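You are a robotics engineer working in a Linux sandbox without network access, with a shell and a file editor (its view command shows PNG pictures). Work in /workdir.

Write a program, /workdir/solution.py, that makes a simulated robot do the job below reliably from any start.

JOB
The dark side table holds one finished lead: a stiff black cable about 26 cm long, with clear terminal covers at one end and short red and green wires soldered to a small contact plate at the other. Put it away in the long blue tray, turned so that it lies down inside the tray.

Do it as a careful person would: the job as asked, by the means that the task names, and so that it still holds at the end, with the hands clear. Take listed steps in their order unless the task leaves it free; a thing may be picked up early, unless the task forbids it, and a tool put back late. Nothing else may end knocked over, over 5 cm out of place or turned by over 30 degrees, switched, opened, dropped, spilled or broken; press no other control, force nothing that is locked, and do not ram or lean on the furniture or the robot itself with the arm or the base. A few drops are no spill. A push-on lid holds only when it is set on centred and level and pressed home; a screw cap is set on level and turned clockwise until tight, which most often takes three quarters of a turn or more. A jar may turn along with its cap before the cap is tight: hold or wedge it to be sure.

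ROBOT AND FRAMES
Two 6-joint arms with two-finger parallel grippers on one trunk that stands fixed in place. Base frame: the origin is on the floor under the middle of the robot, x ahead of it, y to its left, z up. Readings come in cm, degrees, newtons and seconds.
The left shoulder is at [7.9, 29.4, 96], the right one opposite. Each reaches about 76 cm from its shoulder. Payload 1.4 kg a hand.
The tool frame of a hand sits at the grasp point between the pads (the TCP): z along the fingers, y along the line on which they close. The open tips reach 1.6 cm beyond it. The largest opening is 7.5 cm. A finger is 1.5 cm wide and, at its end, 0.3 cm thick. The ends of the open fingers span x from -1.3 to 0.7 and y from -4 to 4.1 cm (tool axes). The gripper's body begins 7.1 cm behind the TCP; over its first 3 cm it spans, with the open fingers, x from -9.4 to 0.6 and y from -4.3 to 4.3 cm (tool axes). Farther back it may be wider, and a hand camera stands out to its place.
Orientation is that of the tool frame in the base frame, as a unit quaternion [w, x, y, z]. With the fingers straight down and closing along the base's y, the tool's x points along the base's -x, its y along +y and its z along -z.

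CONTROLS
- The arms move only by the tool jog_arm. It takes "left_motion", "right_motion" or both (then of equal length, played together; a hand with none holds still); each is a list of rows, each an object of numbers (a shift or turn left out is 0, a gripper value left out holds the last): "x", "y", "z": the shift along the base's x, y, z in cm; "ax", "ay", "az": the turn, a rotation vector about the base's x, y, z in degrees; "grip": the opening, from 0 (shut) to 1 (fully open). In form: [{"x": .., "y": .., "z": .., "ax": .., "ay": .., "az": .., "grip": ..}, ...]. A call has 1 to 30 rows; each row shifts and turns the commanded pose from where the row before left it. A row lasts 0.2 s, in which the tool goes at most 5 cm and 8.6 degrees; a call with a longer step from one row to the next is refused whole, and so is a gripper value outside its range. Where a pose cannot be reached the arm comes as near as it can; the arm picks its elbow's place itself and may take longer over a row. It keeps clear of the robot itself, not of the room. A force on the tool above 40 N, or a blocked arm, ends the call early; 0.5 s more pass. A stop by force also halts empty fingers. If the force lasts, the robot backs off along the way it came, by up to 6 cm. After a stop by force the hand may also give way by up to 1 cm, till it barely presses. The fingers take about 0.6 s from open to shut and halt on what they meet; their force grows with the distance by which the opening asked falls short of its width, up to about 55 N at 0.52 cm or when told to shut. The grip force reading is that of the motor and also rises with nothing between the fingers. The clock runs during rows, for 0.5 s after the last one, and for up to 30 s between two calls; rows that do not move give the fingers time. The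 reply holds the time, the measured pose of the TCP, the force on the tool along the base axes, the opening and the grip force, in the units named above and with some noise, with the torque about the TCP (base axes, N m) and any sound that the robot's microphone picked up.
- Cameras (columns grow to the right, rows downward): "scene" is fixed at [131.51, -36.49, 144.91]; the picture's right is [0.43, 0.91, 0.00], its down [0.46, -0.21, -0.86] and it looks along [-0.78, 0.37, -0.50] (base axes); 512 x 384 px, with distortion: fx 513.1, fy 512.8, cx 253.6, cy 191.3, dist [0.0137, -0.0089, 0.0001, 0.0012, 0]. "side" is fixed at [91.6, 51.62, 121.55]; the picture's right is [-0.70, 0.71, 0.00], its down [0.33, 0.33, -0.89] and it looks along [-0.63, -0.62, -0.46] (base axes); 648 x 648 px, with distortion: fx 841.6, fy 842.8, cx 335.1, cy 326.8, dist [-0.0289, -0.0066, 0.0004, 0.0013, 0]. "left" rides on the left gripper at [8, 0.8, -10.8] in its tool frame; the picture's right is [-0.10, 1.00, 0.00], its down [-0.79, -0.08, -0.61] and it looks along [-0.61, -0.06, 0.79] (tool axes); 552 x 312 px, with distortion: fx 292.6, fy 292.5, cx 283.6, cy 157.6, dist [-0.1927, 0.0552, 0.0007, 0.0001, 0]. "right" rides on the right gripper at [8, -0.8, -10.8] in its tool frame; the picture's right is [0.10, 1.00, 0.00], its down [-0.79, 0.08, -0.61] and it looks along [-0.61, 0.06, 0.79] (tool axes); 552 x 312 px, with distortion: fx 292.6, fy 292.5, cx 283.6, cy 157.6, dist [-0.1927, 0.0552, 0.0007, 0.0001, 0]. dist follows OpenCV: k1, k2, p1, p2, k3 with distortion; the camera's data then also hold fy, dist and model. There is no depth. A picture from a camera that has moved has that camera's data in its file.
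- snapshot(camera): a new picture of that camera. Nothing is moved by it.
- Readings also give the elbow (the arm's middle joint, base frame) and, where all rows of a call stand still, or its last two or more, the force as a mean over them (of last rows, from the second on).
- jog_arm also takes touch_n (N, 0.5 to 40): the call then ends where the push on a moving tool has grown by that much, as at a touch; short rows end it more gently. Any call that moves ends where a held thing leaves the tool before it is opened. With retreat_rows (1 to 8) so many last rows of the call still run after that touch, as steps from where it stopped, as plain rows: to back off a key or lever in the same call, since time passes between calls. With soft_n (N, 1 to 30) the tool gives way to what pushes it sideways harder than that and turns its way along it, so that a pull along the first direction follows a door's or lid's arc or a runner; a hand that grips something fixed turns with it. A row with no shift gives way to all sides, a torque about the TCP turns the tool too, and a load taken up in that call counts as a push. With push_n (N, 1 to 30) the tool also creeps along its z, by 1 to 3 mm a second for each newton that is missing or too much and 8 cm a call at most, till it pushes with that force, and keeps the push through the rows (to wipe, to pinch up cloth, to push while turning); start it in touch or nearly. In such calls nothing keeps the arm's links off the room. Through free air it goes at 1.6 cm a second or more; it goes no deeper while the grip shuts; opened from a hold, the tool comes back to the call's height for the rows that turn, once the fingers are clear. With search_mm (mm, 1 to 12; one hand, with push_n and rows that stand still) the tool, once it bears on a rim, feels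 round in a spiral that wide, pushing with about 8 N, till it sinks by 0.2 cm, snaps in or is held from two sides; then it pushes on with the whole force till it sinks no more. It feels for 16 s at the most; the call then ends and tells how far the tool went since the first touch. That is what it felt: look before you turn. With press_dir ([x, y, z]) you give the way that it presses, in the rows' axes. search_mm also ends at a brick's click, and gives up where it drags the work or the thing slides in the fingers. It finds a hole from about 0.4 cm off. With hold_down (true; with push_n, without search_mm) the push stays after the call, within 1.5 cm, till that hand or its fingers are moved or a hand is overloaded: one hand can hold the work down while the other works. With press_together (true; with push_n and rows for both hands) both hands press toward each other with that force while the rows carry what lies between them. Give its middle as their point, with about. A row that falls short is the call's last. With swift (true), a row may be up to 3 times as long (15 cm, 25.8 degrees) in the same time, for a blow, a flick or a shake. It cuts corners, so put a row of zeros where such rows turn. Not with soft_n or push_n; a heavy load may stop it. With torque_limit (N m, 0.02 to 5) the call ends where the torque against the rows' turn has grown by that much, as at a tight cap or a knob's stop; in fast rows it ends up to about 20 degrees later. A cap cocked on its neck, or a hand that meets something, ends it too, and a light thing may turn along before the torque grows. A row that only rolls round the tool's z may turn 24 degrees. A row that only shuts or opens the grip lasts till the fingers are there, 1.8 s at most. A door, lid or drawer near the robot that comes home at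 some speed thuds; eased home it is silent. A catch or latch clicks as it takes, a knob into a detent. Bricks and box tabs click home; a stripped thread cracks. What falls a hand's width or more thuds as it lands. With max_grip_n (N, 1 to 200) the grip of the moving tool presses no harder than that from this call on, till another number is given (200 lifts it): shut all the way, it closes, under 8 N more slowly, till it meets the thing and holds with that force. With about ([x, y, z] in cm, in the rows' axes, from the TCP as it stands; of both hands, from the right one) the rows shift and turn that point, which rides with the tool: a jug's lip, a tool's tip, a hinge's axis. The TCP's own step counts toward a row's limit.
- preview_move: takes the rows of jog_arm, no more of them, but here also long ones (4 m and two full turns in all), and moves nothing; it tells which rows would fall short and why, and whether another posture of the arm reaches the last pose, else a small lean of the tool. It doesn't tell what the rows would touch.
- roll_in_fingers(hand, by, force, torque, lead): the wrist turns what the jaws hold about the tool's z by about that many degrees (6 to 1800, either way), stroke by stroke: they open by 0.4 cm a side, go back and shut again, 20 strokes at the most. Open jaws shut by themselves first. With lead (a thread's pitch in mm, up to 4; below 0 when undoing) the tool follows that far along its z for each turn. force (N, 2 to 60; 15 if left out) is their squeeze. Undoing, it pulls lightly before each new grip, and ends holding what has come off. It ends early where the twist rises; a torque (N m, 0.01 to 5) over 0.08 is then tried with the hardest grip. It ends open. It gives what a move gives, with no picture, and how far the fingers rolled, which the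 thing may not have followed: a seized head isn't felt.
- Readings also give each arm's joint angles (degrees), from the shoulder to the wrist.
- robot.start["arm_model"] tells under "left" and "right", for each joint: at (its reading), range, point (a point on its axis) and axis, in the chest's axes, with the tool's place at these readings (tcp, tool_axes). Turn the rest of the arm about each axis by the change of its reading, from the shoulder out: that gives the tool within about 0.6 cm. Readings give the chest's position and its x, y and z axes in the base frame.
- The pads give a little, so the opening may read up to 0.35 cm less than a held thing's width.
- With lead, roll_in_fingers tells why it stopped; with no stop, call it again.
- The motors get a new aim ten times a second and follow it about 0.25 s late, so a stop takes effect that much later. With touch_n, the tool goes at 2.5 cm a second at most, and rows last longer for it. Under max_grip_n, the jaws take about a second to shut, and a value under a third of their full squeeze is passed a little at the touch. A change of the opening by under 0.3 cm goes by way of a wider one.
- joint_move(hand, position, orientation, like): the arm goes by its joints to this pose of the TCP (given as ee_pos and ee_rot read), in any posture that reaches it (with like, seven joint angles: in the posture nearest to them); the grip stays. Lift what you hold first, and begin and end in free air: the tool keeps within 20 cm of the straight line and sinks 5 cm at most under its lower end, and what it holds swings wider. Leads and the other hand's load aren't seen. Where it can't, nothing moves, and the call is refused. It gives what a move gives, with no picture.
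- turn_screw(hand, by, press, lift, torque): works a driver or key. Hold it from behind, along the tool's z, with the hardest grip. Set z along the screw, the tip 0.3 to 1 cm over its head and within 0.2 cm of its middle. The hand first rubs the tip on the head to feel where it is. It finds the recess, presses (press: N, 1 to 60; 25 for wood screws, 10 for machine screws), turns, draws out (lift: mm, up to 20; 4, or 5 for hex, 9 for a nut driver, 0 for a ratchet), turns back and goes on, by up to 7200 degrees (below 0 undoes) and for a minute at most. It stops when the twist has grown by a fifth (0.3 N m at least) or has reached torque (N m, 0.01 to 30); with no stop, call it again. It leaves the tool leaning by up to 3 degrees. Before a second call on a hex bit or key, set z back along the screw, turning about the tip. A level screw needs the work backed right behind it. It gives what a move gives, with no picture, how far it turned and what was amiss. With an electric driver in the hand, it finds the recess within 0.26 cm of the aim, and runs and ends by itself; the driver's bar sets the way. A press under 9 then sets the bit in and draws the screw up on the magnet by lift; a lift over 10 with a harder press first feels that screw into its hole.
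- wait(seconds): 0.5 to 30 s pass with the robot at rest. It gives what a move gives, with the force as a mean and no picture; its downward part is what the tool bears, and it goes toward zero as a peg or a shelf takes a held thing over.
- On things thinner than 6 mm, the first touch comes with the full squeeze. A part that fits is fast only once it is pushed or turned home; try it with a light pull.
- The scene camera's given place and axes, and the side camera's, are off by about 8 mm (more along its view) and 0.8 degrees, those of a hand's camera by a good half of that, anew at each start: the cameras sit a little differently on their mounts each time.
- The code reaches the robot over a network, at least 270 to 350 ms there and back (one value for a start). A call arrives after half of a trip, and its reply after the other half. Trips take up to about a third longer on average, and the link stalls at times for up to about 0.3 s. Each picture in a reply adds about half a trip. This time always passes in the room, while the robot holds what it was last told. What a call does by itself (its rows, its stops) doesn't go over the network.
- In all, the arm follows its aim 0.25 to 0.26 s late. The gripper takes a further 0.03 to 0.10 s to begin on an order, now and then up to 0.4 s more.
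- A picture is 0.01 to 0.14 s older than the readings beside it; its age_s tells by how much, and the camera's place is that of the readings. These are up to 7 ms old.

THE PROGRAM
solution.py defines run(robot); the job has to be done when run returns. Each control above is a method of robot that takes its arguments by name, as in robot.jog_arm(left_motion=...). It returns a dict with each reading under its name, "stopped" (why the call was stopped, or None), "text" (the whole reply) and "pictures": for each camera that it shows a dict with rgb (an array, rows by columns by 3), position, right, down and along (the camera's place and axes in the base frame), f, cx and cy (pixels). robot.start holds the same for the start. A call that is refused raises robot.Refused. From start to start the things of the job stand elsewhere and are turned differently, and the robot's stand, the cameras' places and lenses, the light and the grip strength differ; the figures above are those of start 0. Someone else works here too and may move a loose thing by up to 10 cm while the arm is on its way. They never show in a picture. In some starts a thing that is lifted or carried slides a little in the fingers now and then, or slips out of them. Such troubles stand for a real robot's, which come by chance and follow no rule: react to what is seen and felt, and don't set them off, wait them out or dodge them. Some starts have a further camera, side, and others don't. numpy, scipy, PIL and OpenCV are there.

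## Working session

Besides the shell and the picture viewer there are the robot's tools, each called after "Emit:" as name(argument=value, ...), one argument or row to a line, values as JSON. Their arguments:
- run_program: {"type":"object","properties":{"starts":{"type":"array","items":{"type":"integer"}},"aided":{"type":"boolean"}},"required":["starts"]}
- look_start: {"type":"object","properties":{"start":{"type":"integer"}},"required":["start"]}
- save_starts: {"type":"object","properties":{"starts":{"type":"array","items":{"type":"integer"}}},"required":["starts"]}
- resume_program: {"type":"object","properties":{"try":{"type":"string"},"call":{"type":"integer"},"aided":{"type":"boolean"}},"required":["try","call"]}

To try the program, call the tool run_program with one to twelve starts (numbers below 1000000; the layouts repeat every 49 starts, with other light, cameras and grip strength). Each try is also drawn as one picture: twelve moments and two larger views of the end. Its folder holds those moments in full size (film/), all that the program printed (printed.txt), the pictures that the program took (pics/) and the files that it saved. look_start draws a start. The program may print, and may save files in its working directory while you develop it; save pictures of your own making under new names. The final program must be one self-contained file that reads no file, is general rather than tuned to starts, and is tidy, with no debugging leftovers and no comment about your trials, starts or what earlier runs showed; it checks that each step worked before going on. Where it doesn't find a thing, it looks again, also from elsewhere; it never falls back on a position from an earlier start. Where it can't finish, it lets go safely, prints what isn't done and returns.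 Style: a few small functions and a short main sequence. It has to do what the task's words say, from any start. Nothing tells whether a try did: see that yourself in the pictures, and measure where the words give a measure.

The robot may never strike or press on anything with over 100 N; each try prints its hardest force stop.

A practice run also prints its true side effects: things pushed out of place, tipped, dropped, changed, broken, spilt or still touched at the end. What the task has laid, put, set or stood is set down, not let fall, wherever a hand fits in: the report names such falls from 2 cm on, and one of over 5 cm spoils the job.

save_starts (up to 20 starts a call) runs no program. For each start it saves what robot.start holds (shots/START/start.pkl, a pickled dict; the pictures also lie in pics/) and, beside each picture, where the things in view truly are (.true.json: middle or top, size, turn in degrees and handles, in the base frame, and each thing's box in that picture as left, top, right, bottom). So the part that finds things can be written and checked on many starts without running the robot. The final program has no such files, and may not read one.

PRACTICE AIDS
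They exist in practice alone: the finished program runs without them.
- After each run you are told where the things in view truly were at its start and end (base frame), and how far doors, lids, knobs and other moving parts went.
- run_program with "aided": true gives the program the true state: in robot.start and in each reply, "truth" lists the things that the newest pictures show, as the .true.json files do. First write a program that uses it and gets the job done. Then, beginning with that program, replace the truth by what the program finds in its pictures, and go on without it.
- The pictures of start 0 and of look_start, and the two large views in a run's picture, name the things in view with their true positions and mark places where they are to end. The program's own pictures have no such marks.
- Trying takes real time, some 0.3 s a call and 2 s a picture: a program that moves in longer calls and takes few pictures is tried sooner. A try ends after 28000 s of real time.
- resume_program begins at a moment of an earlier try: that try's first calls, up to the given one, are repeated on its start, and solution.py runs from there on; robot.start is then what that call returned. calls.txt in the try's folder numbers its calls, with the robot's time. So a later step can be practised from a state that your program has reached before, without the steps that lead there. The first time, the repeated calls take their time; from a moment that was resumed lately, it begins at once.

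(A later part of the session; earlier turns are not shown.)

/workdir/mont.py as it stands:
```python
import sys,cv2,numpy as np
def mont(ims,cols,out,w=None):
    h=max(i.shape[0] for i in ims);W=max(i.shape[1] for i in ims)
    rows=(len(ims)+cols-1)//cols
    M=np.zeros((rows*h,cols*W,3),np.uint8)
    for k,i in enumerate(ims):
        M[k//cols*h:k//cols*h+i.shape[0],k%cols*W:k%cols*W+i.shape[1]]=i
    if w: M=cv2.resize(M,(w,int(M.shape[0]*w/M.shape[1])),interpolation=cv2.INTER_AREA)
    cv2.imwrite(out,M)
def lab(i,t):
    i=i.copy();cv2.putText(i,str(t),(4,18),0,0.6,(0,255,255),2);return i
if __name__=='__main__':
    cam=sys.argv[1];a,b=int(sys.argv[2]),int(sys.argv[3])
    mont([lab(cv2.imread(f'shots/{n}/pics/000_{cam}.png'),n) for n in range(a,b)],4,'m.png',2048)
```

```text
start 262041: the program ran to its end; ended at 120 s after 44 calls; force stops 0; side effects: none; picture: runs/017_start262041/film.png
truly, at the start (base frame, cm): soldered lead middle [43.1, 0.4, 76.8], turned -108.0 degrees; done tray top [62.6, -5.3, 76.4], turned -135.0 degrees; spare notched contact plate middle [45.5, -33.9, 85.7], turned -135.0 degrees; rubber grommet middle [40.5, -38.9, 85.5], turned -135.0 degrees; top left small parts cabinet drawer middle [53.2, -32.4, 87.0], slid to 0.0 (shut 0.0, open 12.5); top second small parts cabinet drawer middle [48.6, -37.0, 87.0], slid to 0.0 (shut 0.0, open 12.5); spare notched contact plate middle [48.4, -36.7, 85.7], turned -110.0 degrees; rubber grommet middle [43.4, -40.0, 85.5], turned -135.0 degrees; top third small parts cabinet drawer middle [44.1, -41.5, 87.0], slid to 0.0 (shut 0.0, open 12.5); second left small parts cabinet drawer middle [53.2, -32.4, 79.7], slid to 0.0 (shut 0.0, open 12.5); second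 second small parts cabinet drawer middle [48.6, -37.0, 79.7], slid to 0.0 (shut 0.0, open 12.5); sponge middle [31.8, -24.7, 63.6]; rubber grommet middle [44.5, -42.8, 85.5], turned -135.0 degrees; spare notched contact plate middle [51.2, -39.5, 85.7], turned -85.0 degrees; second third small parts cabinet drawer middle [44.1, -41.5, 79.7], slid to 0.0 (shut 0.0, open 12.5); top right small parts cabinet drawer middle [39.5, -46.1, 87.0], slid to 0.0 (shut 0.0, open 12.5)
truly, at the end (base frame, cm): soldered lead middle [62.0, -5.3, 77.6], turned -141.0 degrees; done tray top [62.6, -5.3, 76.4], turned -135.0 degrees; rubber grommet middle [40.5, -38.9, 85.5], turned -135.0 degrees; rubber grommet middle [43.4, -40.0, 85.5], turned -135.0 degrees; top third small parts cabinet drawer middle [44.1, -41.5, 87.0], slid to 0.0 (shut 0.0, open 12.5); top second small parts cabinet drawer middle [48.6, -37.0, 87.0], slid to 0.0 (shut 0.0, open 12.5); top right small parts cabinet drawer middle [39.5, -46.1, 87.0], slid to 0.0 (shut 0.0, open 12.5); top left small parts cabinet drawer middle [53.2, -32.4, 87.0], slid to 0.0 (shut 0.0, open 12.5); second third small parts cabinet drawer middle [44.1, -41.5, 79.7], slid to 0.0 (shut 0.0, open 12.5); second second small parts cabinet drawer middle [48.6, -37.0, 79.7], slid to 0.0 (shut 0.0, open 12.5); second right small parts cabinet drawer middle [39.5, -46.1, 79.7], slid to 0.0 (shut 0.0, open 12.5); second left small parts cabinet drawer middle [53.2, -32.4, 79.7], slid to 0.0 (shut 0.0, open 12.5); sponge middle [31.8, -24.7, 63.6]; third third small parts cabinet drawer middle [44.1, -41.5, 72.4], slid to 0.0 (shut 0.0, open 12.5); third second small parts cabinet drawer middle [48.6, -37.0, 72.4], slid to 0.0 (shut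 0.0, open 12.5); third right small parts cabinet drawer middle [39.5, -46.1, 72.4], slid to 0.0 (shut 0.0, open 12.5)
truly, parts that move: top left small parts cabinet drawer slides from 0 (shut) to 125 (open) mm: 0 at the start, 0 to 0 on the way, 0 at the end; top second small parts cabinet drawer slides from 0 (shut) to 125 (open) mm: 0 at the start, 0 to 0 on the way, 0 at the end; top third small parts cabinet drawer slides from 0 (shut) to 125 (open) mm: 0 at the start, 0 to 0 on the way, 0 at the end; second left small parts cabinet drawer slides from 0 (shut) to 125 (open) mm: 0 at the start, 0 to 0 on the way, 0 at the end; second second small parts cabinet drawer slides from 0 (shut) to 125 (open) mm: 0 at the start, 0 to 0 on the way, 0 at the end; second third small parts cabinet drawer slides from 0 (shut) to 125 (open) mm: 0 at the start, 0 to 0 on the way, 0 at the end; top right small parts cabinet drawer slides from 0 (shut) to 125 (open) mm: 0 at the start, 0 to 0 on the way, 0 at the end; second right small parts cabinet drawer slides from 0 (shut) to 125 (open) mm: 0 at the start, 0 to 0 on the way, 0 at the end
The lead lies in the tray.

start 487695: the program ran to its end; ended at 119 s after 44 calls; force stops 0; side effects: none; picture: runs/017_start487695/film.png
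truly, at the start (base frame, cm): soldered lead middle [34.5, 5.3, 76.9], turned -138.0 degrees; done tray top [51.3, -6.7, 76.4], turned -137.0 degrees; spare notched contact plate middle [42.0, -37.4, 85.7], turned -135.0 degrees; top left small parts cabinet drawer middle [49.6, -35.9, 87.0], slid to 0.0 (shut 0.0, open 12.5); top second small parts cabinet drawer middle [45.1, -40.5, 87.0], slid to 0.0 (shut 0.0, open 12.5); spare notched contact plate middle [44.8, -40.3, 85.7], turned -110.0 degrees; rubber grommet middle [37.0, -42.4, 85.5], turned -135.0 degrees; blue finished-work tray middle [51.3, -6.7, 78.0], turned -137.0 degrees; rubber grommet middle [39.8, -43.5, 85.5], turned -135.0 degrees; second left small parts cabinet drawer middle [49.6, -35.9, 79.7], slid to 0.0 (shut 0.0, open 12.5); top third small parts cabinet drawer middle [40.5, -45.1, 87.0], slid to 0.0 (shut 0.0, open 12.5); second second small parts cabinet drawer middle [45.1, -40.5, 79.7], slid to 0.0 (shut 0.0, open 12.5); rubber grommet middle [41.0, -46.4, 85.5], turned -135.0 degrees; second third small parts cabinet drawer middle [40.5, -45.1, 79.7], slid to 0.0 (shut 0.0, open 12.5); top right small parts cabinet drawer middle [35.9, -49.6, 87.0], slid to 0.0 (shut 0.0, open 12.5); third left small parts cabinet drawer middle [49.6, -35.9, 72.4], slid to 0.0 (shut 0.0, open 12.5)
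truly, at the end (base frame, cm): soldered lead middle [50.8, -6.6, 77.6], turned -148.0 degrees; done tray top [51.2, -6.7, 76.4], turned -137.0 degrees; spare notched contact plate middle [42.0, -37.4, 85.7], turned -135.0 degrees; rubber grommet middle [37.0, -42.4, 85.5], turned -135.0 degrees; rubber grommet middle [39.8, -43.5, 85.5], turned -135.0 degrees; top second small parts cabinet drawer middle [45.1, -40.5, 87.0], slid to 0.0 (shut 0.0, open 12.5); top third small parts cabinet drawer middle [40.5, -45.1, 87.0], slid to 0.0 (shut 0.0, open 12.5); top left small parts cabinet drawer middle [49.6, -35.9, 87.0], slid to 0.0 (shut 0.0, open 12.5); top right small parts cabinet drawer middle [35.9, -49.6, 87.0], slid to 0.0 (shut 0.0, open 12.5); second second small parts cabinet drawer middle [45.1, -40.5, 79.7], slid to 0.0 (shut 0.0, open 12.5); second third small parts cabinet drawer middle [40.5, -45.1, 79.7], slid to 0.0 (shut 0.0, open 12.5); second left small parts cabinet drawer middle [49.6, -35.9, 79.7], slid to 0.0 (shut 0.0, open 12.5); second right small parts cabinet drawer middle [35.9, -49.6, 79.7], slid to 0.0 (shut 0.0, open 12.5); sponge middle [28.3, -28.3, 63.6]; third second small parts cabinet drawer middle [45.1, -40.5, 72.4], slid to 0.0 (shut 0.0, open 12.5); third third small parts cabinet drawer middle [40.5, -45.1, 72.4], slid to 0.0 (shut 0.0, open 12.5)
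truly, parts that move: top left small parts cabinet drawer slides from 0 (shut) to 125 (open) mm: 0 at the start, 0 to 0 on the way, 0 at the end; top second small parts cabinet drawer slides from 0 (shut) to 125 (open) mm: 0 at the start, 0 to 0 on the way, 0 at the end; second left small parts cabinet drawer slides from 0 (shut) to 125 (open) mm: 0 at the start, 0 to 0 on the way, 0 at the end; top third small parts cabinet drawer slides from 0 (shut) to 125 (open) mm: 0 at the start, 0 to 0 on the way, 0 at the end; second second small parts cabinet drawer slides from 0 (shut) to 125 (open) mm: 0 at the start, 0 to 0 on the way, 0 at the end; second third small parts cabinet drawer slides from 0 (shut) to 125 (open) mm: 0 at the start, 0 to 0 on the way, 0 at the end; top right small parts cabinet drawer slides from 0 (shut) to 125 (open) mm: 0 at the start, 0 to 0 on the way, 0 at the end; third left small parts cabinet drawer slides from 0 (shut) to 125 (open) mm: 0 at the start, 0 to 0 on the way, 0 at the end
The lead lies in the tray.

start 372714: the program ran to its end; ended at 119 s after 44 calls; force stops 0; side effects: none; picture: runs/017_start372714/film.png
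truly, at the start (base frame, cm): soldered lead middle [46.2, 5.9, 76.9], turned 157.0 degrees; done tray top [59.3, -15.9, 76.4], turned 39.0 degrees; spare notched contact plate middle [45.5, -41.0, 85.7], turned -135.0 degrees; blue finished-work tray middle [59.3, -15.9, 78.0], turned 39.0 degrees; top left small parts cabinet drawer middle [53.2, -39.5, 87.0], slid to 0.0 (shut 0.0, open 12.5); top second small parts cabinet drawer middle [48.6, -44.0, 87.0], slid to 0.0 (shut 0.0, open 12.5); spare notched contact plate middle [48.3, -43.8, 85.7], turned -110.0 degrees; sponge middle [31.8, -31.8, 63.6]; rubber grommet middle [43.4, -47.1, 85.5], turned -135.0 degrees; second left small parts cabinet drawer middle [53.2, -39.5, 79.7], slid to 0.0 (shut 0.0, open 12.5); top third small parts cabinet drawer middle [44.0, -48.6, 87.0], slid to 0.0 (shut 0.0, open 12.5); second second small parts cabinet drawer middle [48.6, -44.0, 79.7], slid to 0.0 (shut 0.0, open 12.5); spare notched contact plate middle [51.2, -46.6, 85.7], turned -85.0 degrees; second third small parts cabinet drawer middle [44.0, -48.6, 79.7], slid to 0.0 (shut 0.0, open 12.5); top right small parts cabinet drawer middle [39.5, -53.2, 87.0], slid to 0.0 (shut 0.0, open 12.5); third left small parts cabinet drawer middle [53.2, -39.5, 72.4], slid to 0.0 (shut 0.0, open 12.5)
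truly, at the end (base frame, cm): soldered lead middle [60.0, -15.8, 77.6], turned -147.0 degrees; done tray top [59.3, -15.9, 76.4], turned 39.0 degrees; rubber grommet middle [40.5, -45.9, 85.5], turned -135.0 degrees; rubber grommet middle [43.4, -47.1, 85.5], turned -135.0 degrees; top second small parts cabinet drawer middle [48.6, -44.0, 87.0], slid to 0.0 (shut 0.0, open 12.5); top third small parts cabinet drawer middle [44.0, -48.6, 87.0], slid to 0.0 (shut 0.0, open 12.5); top left small parts cabinet drawer middle [53.2, -39.5, 87.0], slid to 0.0 (shut 0.0, open 12.5); top right small parts cabinet drawer middle [39.5, -53.2, 87.0], slid to 0.0 (shut 0.0, open 12.5); second second small parts cabinet drawer middle [48.6, -44.0, 79.7], slid to 0.0 (shut 0.0, open 12.5); second third small parts cabinet drawer middle [44.0, -48.6, 79.7], slid to 0.0 (shut 0.0, open 12.5); second left small parts cabinet drawer middle [53.2, -39.5, 79.7], slid to 0.0 (shut 0.0, open 12.5); second right small parts cabinet drawer middle [39.5, -53.2, 79.7], slid to 0.0 (shut 0.0, open 12.5); sponge middle [31.8, -31.8, 63.6]; third second small parts cabinet drawer middle [48.6, -44.0, 72.4], slid to 0.0 (shut 0.0, open 12.5); blue finished-work tray middle [59.3, -15.9, 78.0], turned 39.0 degrees; third third small parts cabinet drawer middle [44.0, -48.6, 72.4], slid to 0.0 (shut 0.0, open 12.5)
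truly, parts that move: top left small parts cabinet drawer slides from 0 (shut) to 125 (open) mm: 0 at the start, 0 to 0 on the way, 0 at the end; top second small parts cabinet drawer slides from 0 (shut) to 125 (open) mm: 0 at the start, 0 to 0 on the way, 0 at the end; second left small parts cabinet drawer slides from 0 (shut) to 125 (open) mm: 0 at the start, 0 to 0 on the way, 0 at the end; top third small parts cabinet drawer slides from 0 (shut) to 125 (open) mm: 0 at the start, 0 to 0 on the way, 0 at the end; second second small parts cabinet drawer slides from 0 (shut) to 125 (open) mm: 0 at the start, 0 to 0 on the way, 0 at the end; second third small parts cabinet drawer slides from 0 (shut) to 125 (open) mm: 0 at the start, 0 to 0 on the way, 0 at the end; top right small parts cabinet drawer slides from 0 (shut) to 125 (open) mm: 0 at the start, 0 to 0 on the way, 0 at the end; third left small parts cabinet drawer slides from 0 (shut) to 125 (open) mm: 0 at the start, 0 to 0 on the way, 0 at the end
The lead lies in the tray.
```

```bash
cd /workdir && cat > endm.py <<'EOF'
import sys,glob,cv2
from mont import *
ims=[]
for d in sorted(glob.glob(f'runs/{sys.argv[1]}_start*')):
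    f=sorted(glob.glob(d+'/pics/*right.png'))[-1]
    ims.append(lab(cv2.imread(f),d.split('start')[1]))
mont(ims,4,'m.png',1500)
EOF
python3 endm.py 017
```

```text
(no output)
```

View /workdir/m.png

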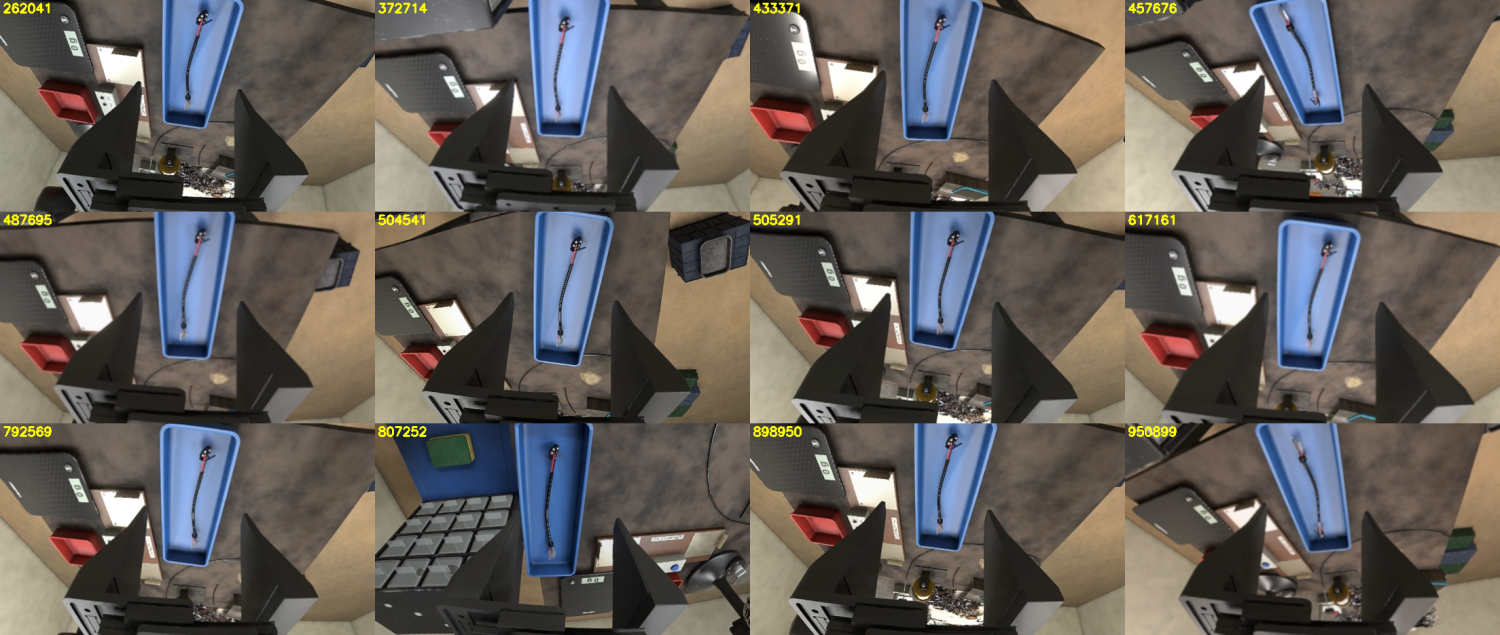

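Emit:
run_program(
  starts=[243628,973420,12997,96537,189752,949705,678614,864391,197781,706948,363070,479974],
)

```text
start 243628: the program ran to its end; ended at 120 s after 44 calls; force stops 0; side effects: none; picture: runs/018_start243628/film.png
truly, at the start (base frame, cm): soldered lead middle [51.3, 9.5, 77.2], turned -135.0 degrees; done tray top [58.8, -4.0, 76.4], turned -131.0 degrees; spare notched contact plate middle [45.5, -33.9, 85.7], turned -135.0 degrees; rubber grommet middle [40.5, -38.9, 85.5], turned -135.0 degrees; top second small parts cabinet drawer middle [48.6, -37.0, 87.0], slid to 0.0 (shut 0.0, open 12.5); top left small parts cabinet drawer middle [53.2, -32.4, 87.0], slid to 0.0 (shut 0.0, open 12.5); rubber grommet middle [43.4, -40.0, 85.5], turned -135.0 degrees; spare notched contact plate middle [48.3, -36.7, 85.7], turned -110.0 degrees; top third small parts cabinet drawer middle [44.0, -41.5, 87.0], slid to 0.0 (shut 0.0, open 12.5); top right small parts cabinet drawer middle [39.5, -46.1, 87.0], slid to 0.0 (shut 0.0, open 12.5); second second small parts cabinet drawer middle [48.6, -37.0, 79.7], slid to 0.0 (shut 0.0, open 12.5); second left small parts cabinet drawer middle [53.2, -32.4, 79.7], slid to 0.0 (shut 0.0, open 12.5); second third small parts cabinet drawer middle [44.0, -41.5, 79.7], slid to 0.0 (shut 0.0, open 12.5); sponge middle [31.8, -24.7, 63.6]; blue finished-work tray middle [58.8, -4.0, 78.0], turned -131.0 degrees; second right small parts cabinet drawer middle [39.5, -46.1, 79.7], slid to 0.0 (shut 0.0, open 12.5)
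truly, at the end (base frame, cm): soldered lead middle [58.1, -3.5, 77.6], turned -136.0 degrees; done tray top [58.8, -4.0, 76.4], turned -131.0 degrees; rubber grommet middle [40.5, -38.9, 85.5], turned -135.0 degrees; top third small parts cabinet drawer middle [44.0, -41.5, 87.0], slid to 0.0 (shut 0.0, open 12.5); top right small parts cabinet drawer middle [39.5, -46.1, 87.0], slid to 0.0 (shut 0.0, open 12.5); top second small parts cabinet drawer middle [48.6, -37.0, 87.0], slid to 0.0 (shut 0.0, open 12.5); top left small parts cabinet drawer middle [53.2, -32.4, 87.0], slid to 0.0 (shut 0.0, open 12.5); second third small parts cabinet drawer middle [44.0, -41.5, 79.7], slid to 0.0 (shut 0.0, open 12.5); second right small parts cabinet drawer middle [39.5, -46.1, 79.7], slid to 0.0 (shut 0.0, open 12.5); second second small parts cabinet drawer middle [48.6, -37.0, 79.7], slid to 0.0 (shut 0.0, open 12.5); second left small parts cabinet drawer middle [53.2, -32.4, 79.7], slid to 0.0 (shut 0.0, open 12.5); third third small parts cabinet drawer middle [44.0, -41.5, 72.4], slid to 0.0 (shut 0.0, open 12.5); sponge middle [31.8, -24.7, 63.6]; third right small parts cabinet drawer middle [39.5, -46.1, 72.4], slid to 0.0 (shut 0.0, open 12.5); third second small parts cabinet drawer middle [48.6, -37.0, 72.4], slid to 0.0 (shut 0.0, open 12.5); third left small parts cabinet drawer middle [53.2, -32.4, 72.4], slid to 0.0 (shut 0.0, open 12.5)
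truly, parts that move: top second small parts cabinet drawer slides from 0 (shut) to 125 (open) mm: 0 at the start, 0 to 0 on the way, 0 at the end; top left small parts cabinet drawer slides from 0 (shut) to 125 (open) mm: 0 at the start, 0 to 0 on the way, 0 at the end; top third small parts cabinet drawer slides from 0 (shut) to 125 (open) mm: 0 at the start, 0 to 0 on the way, 0 at the end; top right small parts cabinet drawer slides from 0 (shut) to 125 (open) mm: 0 at the start, 0 to 0 on the way, 0 at the end; second second small parts cabinet drawer slides from 0 (shut) to 125 (open) mm: 0 at the start, 0 to 0 on the way, 0 at the end; second left small parts cabinet drawer slides from 0 (shut) to 125 (open) mm: 0 at the start, 0 to 0 on the way, 0 at the end; second third small parts cabinet drawer slides from 0 (shut) to 125 (open) mm: 0 at the start, 0 to 0 on the way, 0 at the end; second right small parts cabinet drawer slides from 0 (shut) to 125 (open) mm: 0 at the start, 0 to 0 on the way, 0 at the end
The lead lies in the tray.

start 973420: the program ran to its end; ended at 127 s after 46 calls; force stops 0; side effects: none; picture: runs/018_start973420/film.png
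truly, at the start (base frame, cm): soldered lead middle [32.9, -3.2, 77.2], turned 157.0 degrees; done tray top [55.5, -12.4, 76.4], turned -135.0 degrees; spare notched contact plate middle [38.4, -41.0, 85.7], turned -135.0 degrees; top left small parts cabinet drawer middle [46.1, -39.5, 87.0], slid to 0.0 (shut 0.0, open 12.5); top second small parts cabinet drawer middle [41.5, -44.0, 87.0], slid to 0.0 (shut 0.0, open 12.5); rubber grommet middle [33.5, -45.9, 85.5], turned -135.0 degrees; second left small parts cabinet drawer middle [46.1, -39.5, 79.7], slid to 0.0 (shut 0.0, open 12.5); top third small parts cabinet drawer middle [37.0, -48.6, 87.0], slid to 0.0 (shut 0.0, open 12.5); second second small parts cabinet drawer middle [41.5, -44.0, 79.7], slid to 0.0 (shut 0.0, open 12.5); second third small parts cabinet drawer middle [37.0, -48.6, 79.7], slid to 0.0 (shut 0.0, open 12.5); third left small parts cabinet drawer middle [46.1, -39.5, 72.4], slid to 0.0 (shut 0.0, open 12.5); third second small parts cabinet drawer middle [41.5, -44.0, 72.4], slid to 0.0 (shut 0.0, open 12.5); blue finished-work tray middle [55.5, -12.4, 78.0], turned -135.0 degrees; third third small parts cabinet drawer middle [37.0, -48.6, 72.4], slid to 0.0 (shut 0.0, open 12.5); sponge middle [24.7, -31.8, 63.6]; bottom left small parts cabinet drawer middle [46.1, -39.5, 65.1], slid to 0.0 (shut 0.0, open 12.5)
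truly, at the end (base frame, cm): soldered lead middle [54.9, -11.5, 77.6], turned -143.0 degrees; done tray top [55.5, -12.4, 76.4], turned -135.0 degrees; spare notched contact plate middle [38.4, -41.0, 85.7], turned -135.0 degrees; rubber grommet middle [33.5, -45.9, 85.5], turned -135.0 degrees; top left small parts cabinet drawer middle [46.1, -39.5, 87.0], slid to 0.0 (shut 0.0, open 12.5); top second small parts cabinet drawer middle [41.5, -44.0, 87.0], slid to 0.0 (shut 0.0, open 12.5); spare notched contact plate middle [41.3, -43.8, 85.7], turned -110.0 degrees; rubber grommet middle [36.3, -47.1, 85.5], turned -135.0 degrees; top third small parts cabinet drawer middle [37.0, -48.6, 87.0], slid to 0.0 (shut 0.0, open 12.5); top right small parts cabinet drawer middle [32.4, -53.2, 87.0], slid to 0.0 (shut 0.0, open 12.5); second left small parts cabinet drawer middle [46.1, -39.5, 79.7], slid to 0.0 (shut 0.0, open 12.5); second second small parts cabinet drawer middle [41.5, -44.0, 79.7], slid to 0.0 (shut 0.0, open 12.5); second third small parts cabinet drawer middle [37.0, -48.6, 79.7], slid to 0.0 (shut 0.0, open 12.5); second right small parts cabinet drawer middle [32.4, -53.2, 79.7], slid to 0.0 (shut 0.0, open 12.5); third left small parts cabinet drawer middle [46.1, -39.5, 72.4], slid to 0.0 (shut 0.0, open 12.5); third second small parts cabinet drawer middle [41.5, -44.0, 72.4], slid to 0.0 (shut 0.0, open 12.5)
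truly, parts that move: top left small parts cabinet drawer slides from 0 (shut) to 125 (open) mm: 0 at the start, 0 to 0 on the way, 0 at the end; top second small parts cabinet drawer slides from 0 (shut) to 125 (open) mm: 0 at the start, 0 to 0 on the way, 0 at the end; second left small parts cabinet drawer slides from 0 (shut) to 125 (open) mm: 0 at the start, 0 to 0 on the way, 0 at the end; top third small parts cabinet drawer slides from 0 (shut) to 125 (open) mm: 0 at the start, 0 to 0 on the way, 0 at the end; second second small parts cabinet drawer slides from 0 (shut) to 125 (open) mm: 0 at the start, 0 to 0 on the way, 0 at the end; second third small parts cabinet drawer slides from 0 (shut) to 125 (open) mm: 0 at the start, 0 to 0 on the way, 0 at the end; third left small parts cabinet drawer slides from 0 (shut) to 125 (open) mm: 0 at the start, 0 to 0 on the way, 0 at the end; third second small parts cabinet drawer slides from 0 (shut) to 125 (open) mm: 0 at the start, 0 to 0 on the way, 0 at the end
The lead lies in the tray.

start 12997: the program ran to its end; ended at 120 s after 45 calls; force stops 0; side effects: none; picture: runs/018_start12997/film.png
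truly, at the start (base frame, cm): soldered lead middle [42.4, -9.4, 77.2], turned 19.0 degrees; done tray top [55.5, -12.4, 76.4], turned -135.0 degrees; spare notched contact plate middle [38.4, -41.0, 85.7], turned -135.0 degrees; top left small parts cabinet drawer middle [46.1, -39.5, 87.0], slid to 0.0 (shut 0.0, open 12.5); top second small parts cabinet drawer middle [41.5, -44.0, 87.0], slid to 0.0 (shut 0.0, open 12.5); rubber grommet middle [33.5, -45.9, 85.5], turned -135.0 degrees; spare notched contact plate middle [41.3, -43.8, 85.7], turned -110.0 degrees; rubber grommet middle [36.3, -47.1, 85.5], turned -135.0 degrees; top third small parts cabinet drawer middle [37.0, -48.6, 87.0], slid to 0.0 (shut 0.0, open 12.5); second left small parts cabinet drawer middle [46.1, -39.5, 79.7], slid to 0.0 (shut 0.0, open 12.5); second second small parts cabinet drawer middle [41.5, -44.0, 79.7], slid to 0.0 (shut 0.0, open 12.5); top right small parts cabinet drawer middle [32.4, -53.2, 87.0], slid to 0.0 (shut 0.0, open 12.5); second third small parts cabinet drawer middle [37.0, -48.6, 79.7], slid to 0.0 (shut 0.0, open 12.5); third left small parts cabinet drawer middle [46.1, -39.5, 72.4], slid to 0.0 (shut 0.0, open 12.5); second right small parts cabinet drawer middle [32.4, -53.2, 79.7], slid to 0.0 (shut 0.0, open 12.5); third second small parts cabinet drawer middle [41.5, -44.0, 72.4], slid to 0.0 (shut 0.0, open 12.5)
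truly, at the end (base frame, cm): soldered lead middle [56.0, -12.9, 77.6], turned 37.0 degrees; done tray top [55.7, -12.3, 76.4], turned -135.0 degrees; spare notched contact plate middle [38.4, -41.0, 85.7], turned -135.0 degrees; rubber grommet middle [33.5, -45.9, 85.5], turned -135.0 degrees; top left small parts cabinet drawer middle [46.1, -39.5, 87.0], slid to 0.0 (shut 0.0, open 12.5); top second small parts cabinet drawer middle [41.5, -44.0, 87.0], slid to 0.0 (shut 0.0, open 12.5); spare notched contact plate middle [41.3, -43.8, 85.7], turned -110.0 degrees; rubber grommet middle [36.3, -47.1, 85.5], turned -135.0 degrees; top third small parts cabinet drawer middle [37.0, -48.6, 87.0], slid to 0.0 (shut 0.0, open 12.5); second left small parts cabinet drawer middle [46.1, -39.5, 79.7], slid to 0.0 (shut 0.0, open 12.5); top right small parts cabinet drawer middle [32.4, -53.2, 87.0], slid to 0.0 (shut 0.0, open 12.5); second second small parts cabinet drawer middle [41.5, -44.0, 79.7], slid to 0.0 (shut 0.0, open 12.5); second third small parts cabinet drawer middle [37.0, -48.6, 79.7], slid to 0.0 (shut 0.0, open 12.5); second right small parts cabinet drawer middle [32.4, -53.2, 79.7], slid to 0.0 (shut 0.0, open 12.5); third left small parts cabinet drawer middle [46.1, -39.5, 72.4], slid to 0.0 (shut 0.0, open 12.5); third second small parts cabinet drawer middle [41.5, -44.0, 72.4], slid to 0.0 (shut 0.0, open 12.5)
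truly, parts that move: top left small parts cabinet drawer slides from 0 (shut) to 125 (open) mm: 0 at the start, 0 to 0 on the way, 0 at the end; top second small parts cabinet drawer slides from 0 (shut) to 125 (open) mm: 0 at the start, 0 to 0 on the way, 0 at the end; top third small parts cabinet drawer slides from 0 (shut) to 125 (open) mm: 0 at the start, 0 to 0 on the way, 0 at the end; second left small parts cabinet drawer slides from 0 (shut) to 125 (open) mm: 0 at the start, 0 to 0 on the way, 0 at the end; second second small parts cabinet drawer slides from 0 (shut) to 125 (open) mm: 0 at the start, 0 to 0 on the way, 0 at the end; top right small parts cabinet drawer slides from 0 (shut) to 125 (open) mm: 0 at the start, 0 to 0 on the way, 0 at the end; second third small parts cabinet drawer slides from 0 (shut) to 125 (open) mm: 0 at the start, 0 to 0 on the way, 0 at the end; third left small parts cabinet drawer slides from 0 (shut) to 125 (open) mm: 0 at the start, 0 to 0 on the way, 0 at the end
The lead lies in the tray.

start 96537: the program ran to its end; ended at 126 s after 45 calls; force stops 0; side effects: none; picture: runs/018_start96537/film.png
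truly, at the start (base frame, cm): soldered lead middle [46.0, 10.3, 77.2], turned 13.0 degrees; done tray top [57.5, -4.3, 76.4], turned 57.0 degrees; spare notched contact plate middle [45.5, -33.9, 85.7], turned -135.0 degrees; blue finished-work tray middle [57.5, -4.3, 78.0], turned 57.0 degrees; rubber grommet middle [40.5, -38.9, 85.5], turned -135.0 degrees; top left small parts cabinet drawer middle [53.2, -32.4, 87.0], slid to 0.0 (shut 0.0, open 12.5); top second small parts cabinet drawer middle [48.6, -37.0, 87.0], slid to 0.0 (shut 0.0, open 12.5); spare notched contact plate middle [48.4, -36.7, 85.7], turned -110.0 degrees; rubber grommet middle [43.4, -40.0, 85.5], turned -135.0 degrees; second left small parts cabinet drawer middle [53.2, -32.4, 79.7], slid to 0.0 (shut 0.0, open 12.5); top third small parts cabinet drawer middle [44.1, -41.5, 87.0], slid to 0.0 (shut 0.0, open 12.5); sponge middle [31.8, -24.7, 63.6]; second second small parts cabinet drawer middle [48.6, -37.0, 79.7], slid to 0.0 (shut 0.0, open 12.5); spare notched contact plate middle [51.2, -39.5, 85.7], turned -85.0 degrees; rubber grommet middle [44.5, -42.8, 85.5], turned -135.0 degrees; second third small parts cabinet drawer middle [44.1, -41.5, 79.7], slid to 0.0 (shut 0.0, open 12.5)
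truly, at the end (base frame, cm): soldered lead middle [58.4, -5.6, 77.6], turned 52.0 degrees; done tray top [57.7, -4.2, 76.4], turned 57.0 degrees; rubber grommet middle [40.5, -38.9, 85.5], turned -135.0 degrees; spare notched contact plate middle [45.5, -33.9, 85.7], turned -135.0 degrees; top third small parts cabinet drawer middle [44.1, -41.5, 87.0], slid to 0.0 (shut 0.0, open 12.5); top right small parts cabinet drawer middle [39.5, -46.1, 87.0], slid to 0.0 (shut 0.0, open 12.5); top second small parts cabinet drawer middle [48.6, -37.0, 87.0], slid to 0.0 (shut 0.0, open 12.5); top left small parts cabinet drawer middle [53.2, -32.4, 87.0], slid to 0.0 (shut 0.0, open 12.5); second third small parts cabinet drawer middle [44.1, -41.5, 79.7], slid to 0.0 (shut 0.0, open 12.5); second right small parts cabinet drawer middle [39.5, -46.1, 79.7], slid to 0.0 (shut 0.0, open 12.5); second second small parts cabinet drawer middle [48.6, -37.0, 79.7], slid to 0.0 (shut 0.0, open 12.5); second left small parts cabinet drawer middle [53.2, -32.4, 79.7], slid to 0.0 (shut 0.0, open 12.5); sponge middle [31.8, -24.7, 63.6]; third third small parts cabinet drawer middle [44.1, -41.5, 72.4], slid to 0.0 (shut 0.0, open 12.5); third right small parts cabinet drawer middle [39.5, -46.1, 72.4], slid to 0.0 (shut 0.0, open 12.5); third second small parts cabinet drawer middle [48.6, -37.0, 72.4], slid to 0.0 (shut 0.0, open 12.5)
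truly, parts that move: top left small parts cabinet drawer slides from 0 (shut) to 125 (open) mm: 0 at the start, 0 to 0 on the way, 0 at the end; top second small parts cabinet drawer slides from 0 (shut) to 125 (open) mm: 0 at the start, 0 to 0 on the way, 0 at the end; second left small parts cabinet drawer slides from 0 (shut) to 125 (open) mm: 0 at the start, 0 to 0 on the way, 0 at the end; top third small parts cabinet drawer slides from 0 (shut) to 125 (open) mm: 0 at the start, 0 to 0 on the way, 0 at the end; second second small parts cabinet drawer slides from 0 (shut) to 125 (open) mm: 0 at the start, 0 to 0 on the way, 0 at the end; second third small parts cabinet drawer slides from 0 (shut) to 125 (open) mm: 0 at the start, 0 to 0 on the way, 0 at the end; second right small parts cabinet drawer slides from 0 (shut) to 125 (open) mm: 0 at the start, 0 to 0 on the way, 0 at the end; third left small parts cabinet drawer slides from 0 (shut) to 125 (open) mm: 0 at the start, 0 to 0 on the way, 0 at the end
The lead lies in the tray.

start 189752: the program ran to its end; ended at 128 s after 44 calls; force stops 0; side effects: none; picture: runs/018_start189752/film.png
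truly, at the start (base frame, cm): soldered lead middle [38.1, 13.8, 77.2], turned -144.0 degrees; done tray top [52.5, -1.1, 76.4], turned -7.0 degrees; blue finished-work tray middle [52.5, -1.1, 78.0], turned -7.0 degrees; spare notched contact plate middle [42.0, -37.4, 85.7], turned -135.0 degrees; top left small parts cabinet drawer middle [49.6, -35.9, 87.0], slid to 0.0 (shut 0.0, open 12.5); sponge middle [28.3, -28.3, 63.6]; top second small parts cabinet drawer middle [45.1, -40.5, 87.0], slid to 0.0 (shut 0.0, open 12.5); spare notched contact plate middle [44.8, -40.2, 85.7], turned -110.0 degrees; second left small parts cabinet drawer middle [49.6, -35.9, 79.7], slid to 0.0 (shut 0.0, open 12.5); second second small parts cabinet drawer middle [45.1, -40.5, 79.7], slid to 0.0 (shut 0.0, open 12.5); spare notched contact plate middle [47.6, -43.1, 85.7], turned -85.0 degrees; third left small parts cabinet drawer middle [49.6, -35.9, 72.4], slid to 0.0 (shut 0.0, open 12.5); second third small parts cabinet drawer middle [40.5, -45.1, 79.7], slid to 0.0 (shut 0.0, open 12.5)
truly, at the end (base frame, cm): soldered lead middle [52.5, -0.2, 77.6], turned 167.0 degrees; done tray top [52.5, -1.1, 76.4], turned -7.0 degrees; rubber grommet middle [37.0, -42.4, 85.5], turned -135.0 degrees; rubber grommet middle [39.8, -43.5, 85.5], turned -135.0 degrees; top second small parts cabinet drawer middle [45.1, -40.5, 87.0], slid to 0.0 (shut 0.0, open 12.5); top third small parts cabinet drawer middle [40.5, -45.1, 87.0], slid to 0.0 (shut 0.0, open 12.5); top left small parts cabinet drawer middle [49.6, -35.9, 87.0], slid to 0.0 (shut 0.0, open 12.5); top right small parts cabinet drawer middle [36.0, -49.6, 87.0], slid to 0.0 (shut 0.0, open 12.5); second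 second small parts cabinet drawer middle [45.1, -40.5, 79.7], slid to 0.0 (shut 0.0, open 12.5); second third small parts cabinet drawer middle [40.5, -45.1, 79.7], slid to 0.0 (shut 0.0, open 12.5); second left small parts cabinet drawer middle [49.6, -35.9, 79.7], slid to 0.0 (shut 0.0, open 12.5); second right small parts cabinet drawer middle [36.0, -49.6, 79.7], slid to 0.0 (shut 0.0, open 12.5); sponge middle [28.3, -28.3, 63.6]; third second small parts cabinet drawer middle [45.1, -40.5, 72.4], slid to 0.0 (shut 0.0, open 12.5); third third small parts cabinet drawer middle [40.5, -45.1, 72.4], slid to 0.0 (shut 0.0, open 12.5); third left small parts cabinet drawer middle [49.6, -35.9, 72.4], slid to 0.0 (shut 0.0, open 12.5)
truly, parts that move: top left small parts cabinet drawer slides from 0 (shut) to 125 (open) mm: 0 at the start, 0 to 0 on the way, 0 at the end; top second small parts cabinet drawer slides from 0 (shut) to 125 (open) mm: 0 at the start, 0 to 0 on the way, 0 at the end; second left small parts cabinet drawer slides from 0 (shut) to 125 (open) mm: 0 at the start, 0 to 0 on the way, 0 at the end; second second small parts cabinet drawer slides from 0 (shut) to 125 (open) mm: 0 at the start, 0 to 0 on the way, 0 at the end; third left small parts cabinet drawer slides from 0 (shut) to 125 (open) mm: 0 at the start, 0 to 0 on the way, 0 at the end; second third small parts cabinet drawer slides from 0 (shut) to 125 (open) mm: 0 at the start, 0 to 0 on the way, 0 at the end; third second small parts cabinet drawer slides from 0 (shut) to 125 (open) mm: 0 at the start, 0 to 0 on the way, 0 at the end; third third small parts cabinet drawer slides from 0 (shut) to 125 (open) mm: 0 at the start, 0 to 0 on the way, 0 at the end
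The lead lies in the tray.

start 949705: the program ran to its end; ended at 126 s after 44 calls; force stops 0; side effects: none; picture: runs/018_start949705/film.png
truly, at the start (base frame, cm): soldered lead middle [37.0, 4.2, 77.0], turned 151.0 degrees; done tray top [59.0, -8.8, 76.4], turned -135.0 degrees; spare notched contact plate middle [42.0, -37.4, 85.7], turned -135.0 degrees; top left small parts cabinet drawer middle [49.6, -35.9, 87.0], slid to 0.0 (shut 0.0, open 12.5); top second small parts cabinet drawer middle [45.1, -40.5, 87.0], slid to 0.0 (shut 0.0, open 12.5); rubber grommet middle [37.0, -42.4, 85.5], turned -135.0 degrees; spare notched contact plate middle [44.8, -40.3, 85.7], turned -110.0 degrees; rubber grommet middle [39.8, -43.5, 85.5], turned -135.0 degrees; second left small parts cabinet drawer middle [49.6, -35.9, 79.7], slid to 0.0 (shut 0.0, open 12.5); top third small parts cabinet drawer middle [40.5, -45.1, 87.0], slid to 0.0 (shut 0.0, open 12.5); second second small parts cabinet drawer middle [45.1, -40.5, 79.7], slid to 0.0 (shut 0.0, open 12.5); second third small parts cabinet drawer middle [40.5, -45.1, 79.7], slid to 0.0 (shut 0.0, open 12.5); top right small parts cabinet drawer middle [35.9, -49.6, 87.0], slid to 0.0 (shut 0.0, open 12.5); third left small parts cabinet drawer middle [49.6, -35.9, 72.4], slid to 0.0 (shut 0.0, open 12.5); blue finished-work tray middle [59.0, -8.8, 78.0], turned -135.0 degrees; third second small parts cabinet drawer middle [45.1, -40.5, 72.4], slid to 0.0 (shut 0.0, open 12.5)
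truly, at the end (base frame, cm): soldered lead middle [58.2, -8.5, 77.6], turned -141.0 degrees; done tray top [59.2, -8.8, 76.4], turned -135.0 degrees; rubber grommet middle [37.0, -42.4, 85.5], turned -135.0 degrees; rubber grommet middle [39.8, -43.5, 85.5], turned -135.0 degrees; top second small parts cabinet drawer middle [45.1, -40.5, 87.0], slid to 0.0 (shut 0.0, open 12.5); top third small parts cabinet drawer middle [40.5, -45.1, 87.0], slid to 0.0 (shut 0.0, open 12.5); top left small parts cabinet drawer middle [49.6, -35.9, 87.0], slid to 0.0 (shut 0.0, open 12.5); top right small parts cabinet drawer middle [35.9, -49.6, 87.0], slid to 0.0 (shut 0.0, open 12.5); second second small parts cabinet drawer middle [45.1, -40.5, 79.7], slid to 0.0 (shut 0.0, open 12.5); second third small parts cabinet drawer middle [40.5, -45.1, 79.7], slid to 0.0 (shut 0.0, open 12.5); second left small parts cabinet drawer middle [49.6, -35.9, 79.7], slid to 0.0 (shut 0.0, open 12.5); second right small parts cabinet drawer middle [35.9, -49.6, 79.7], slid to 0.0 (shut 0.0, open 12.5); sponge middle [28.3, -28.3, 63.6]; third second small parts cabinet drawer middle [45.1, -40.5, 72.4], slid to 0.0 (shut 0.0, open 12.5); third third small parts cabinet drawer middle [40.5, -45.1, 72.4], slid to 0.0 (shut 0.0, open 12.5); third left small parts cabinet drawer middle [49.6, -35.9, 72.4], slid to 0.0 (shut 0.0, open 12.5)
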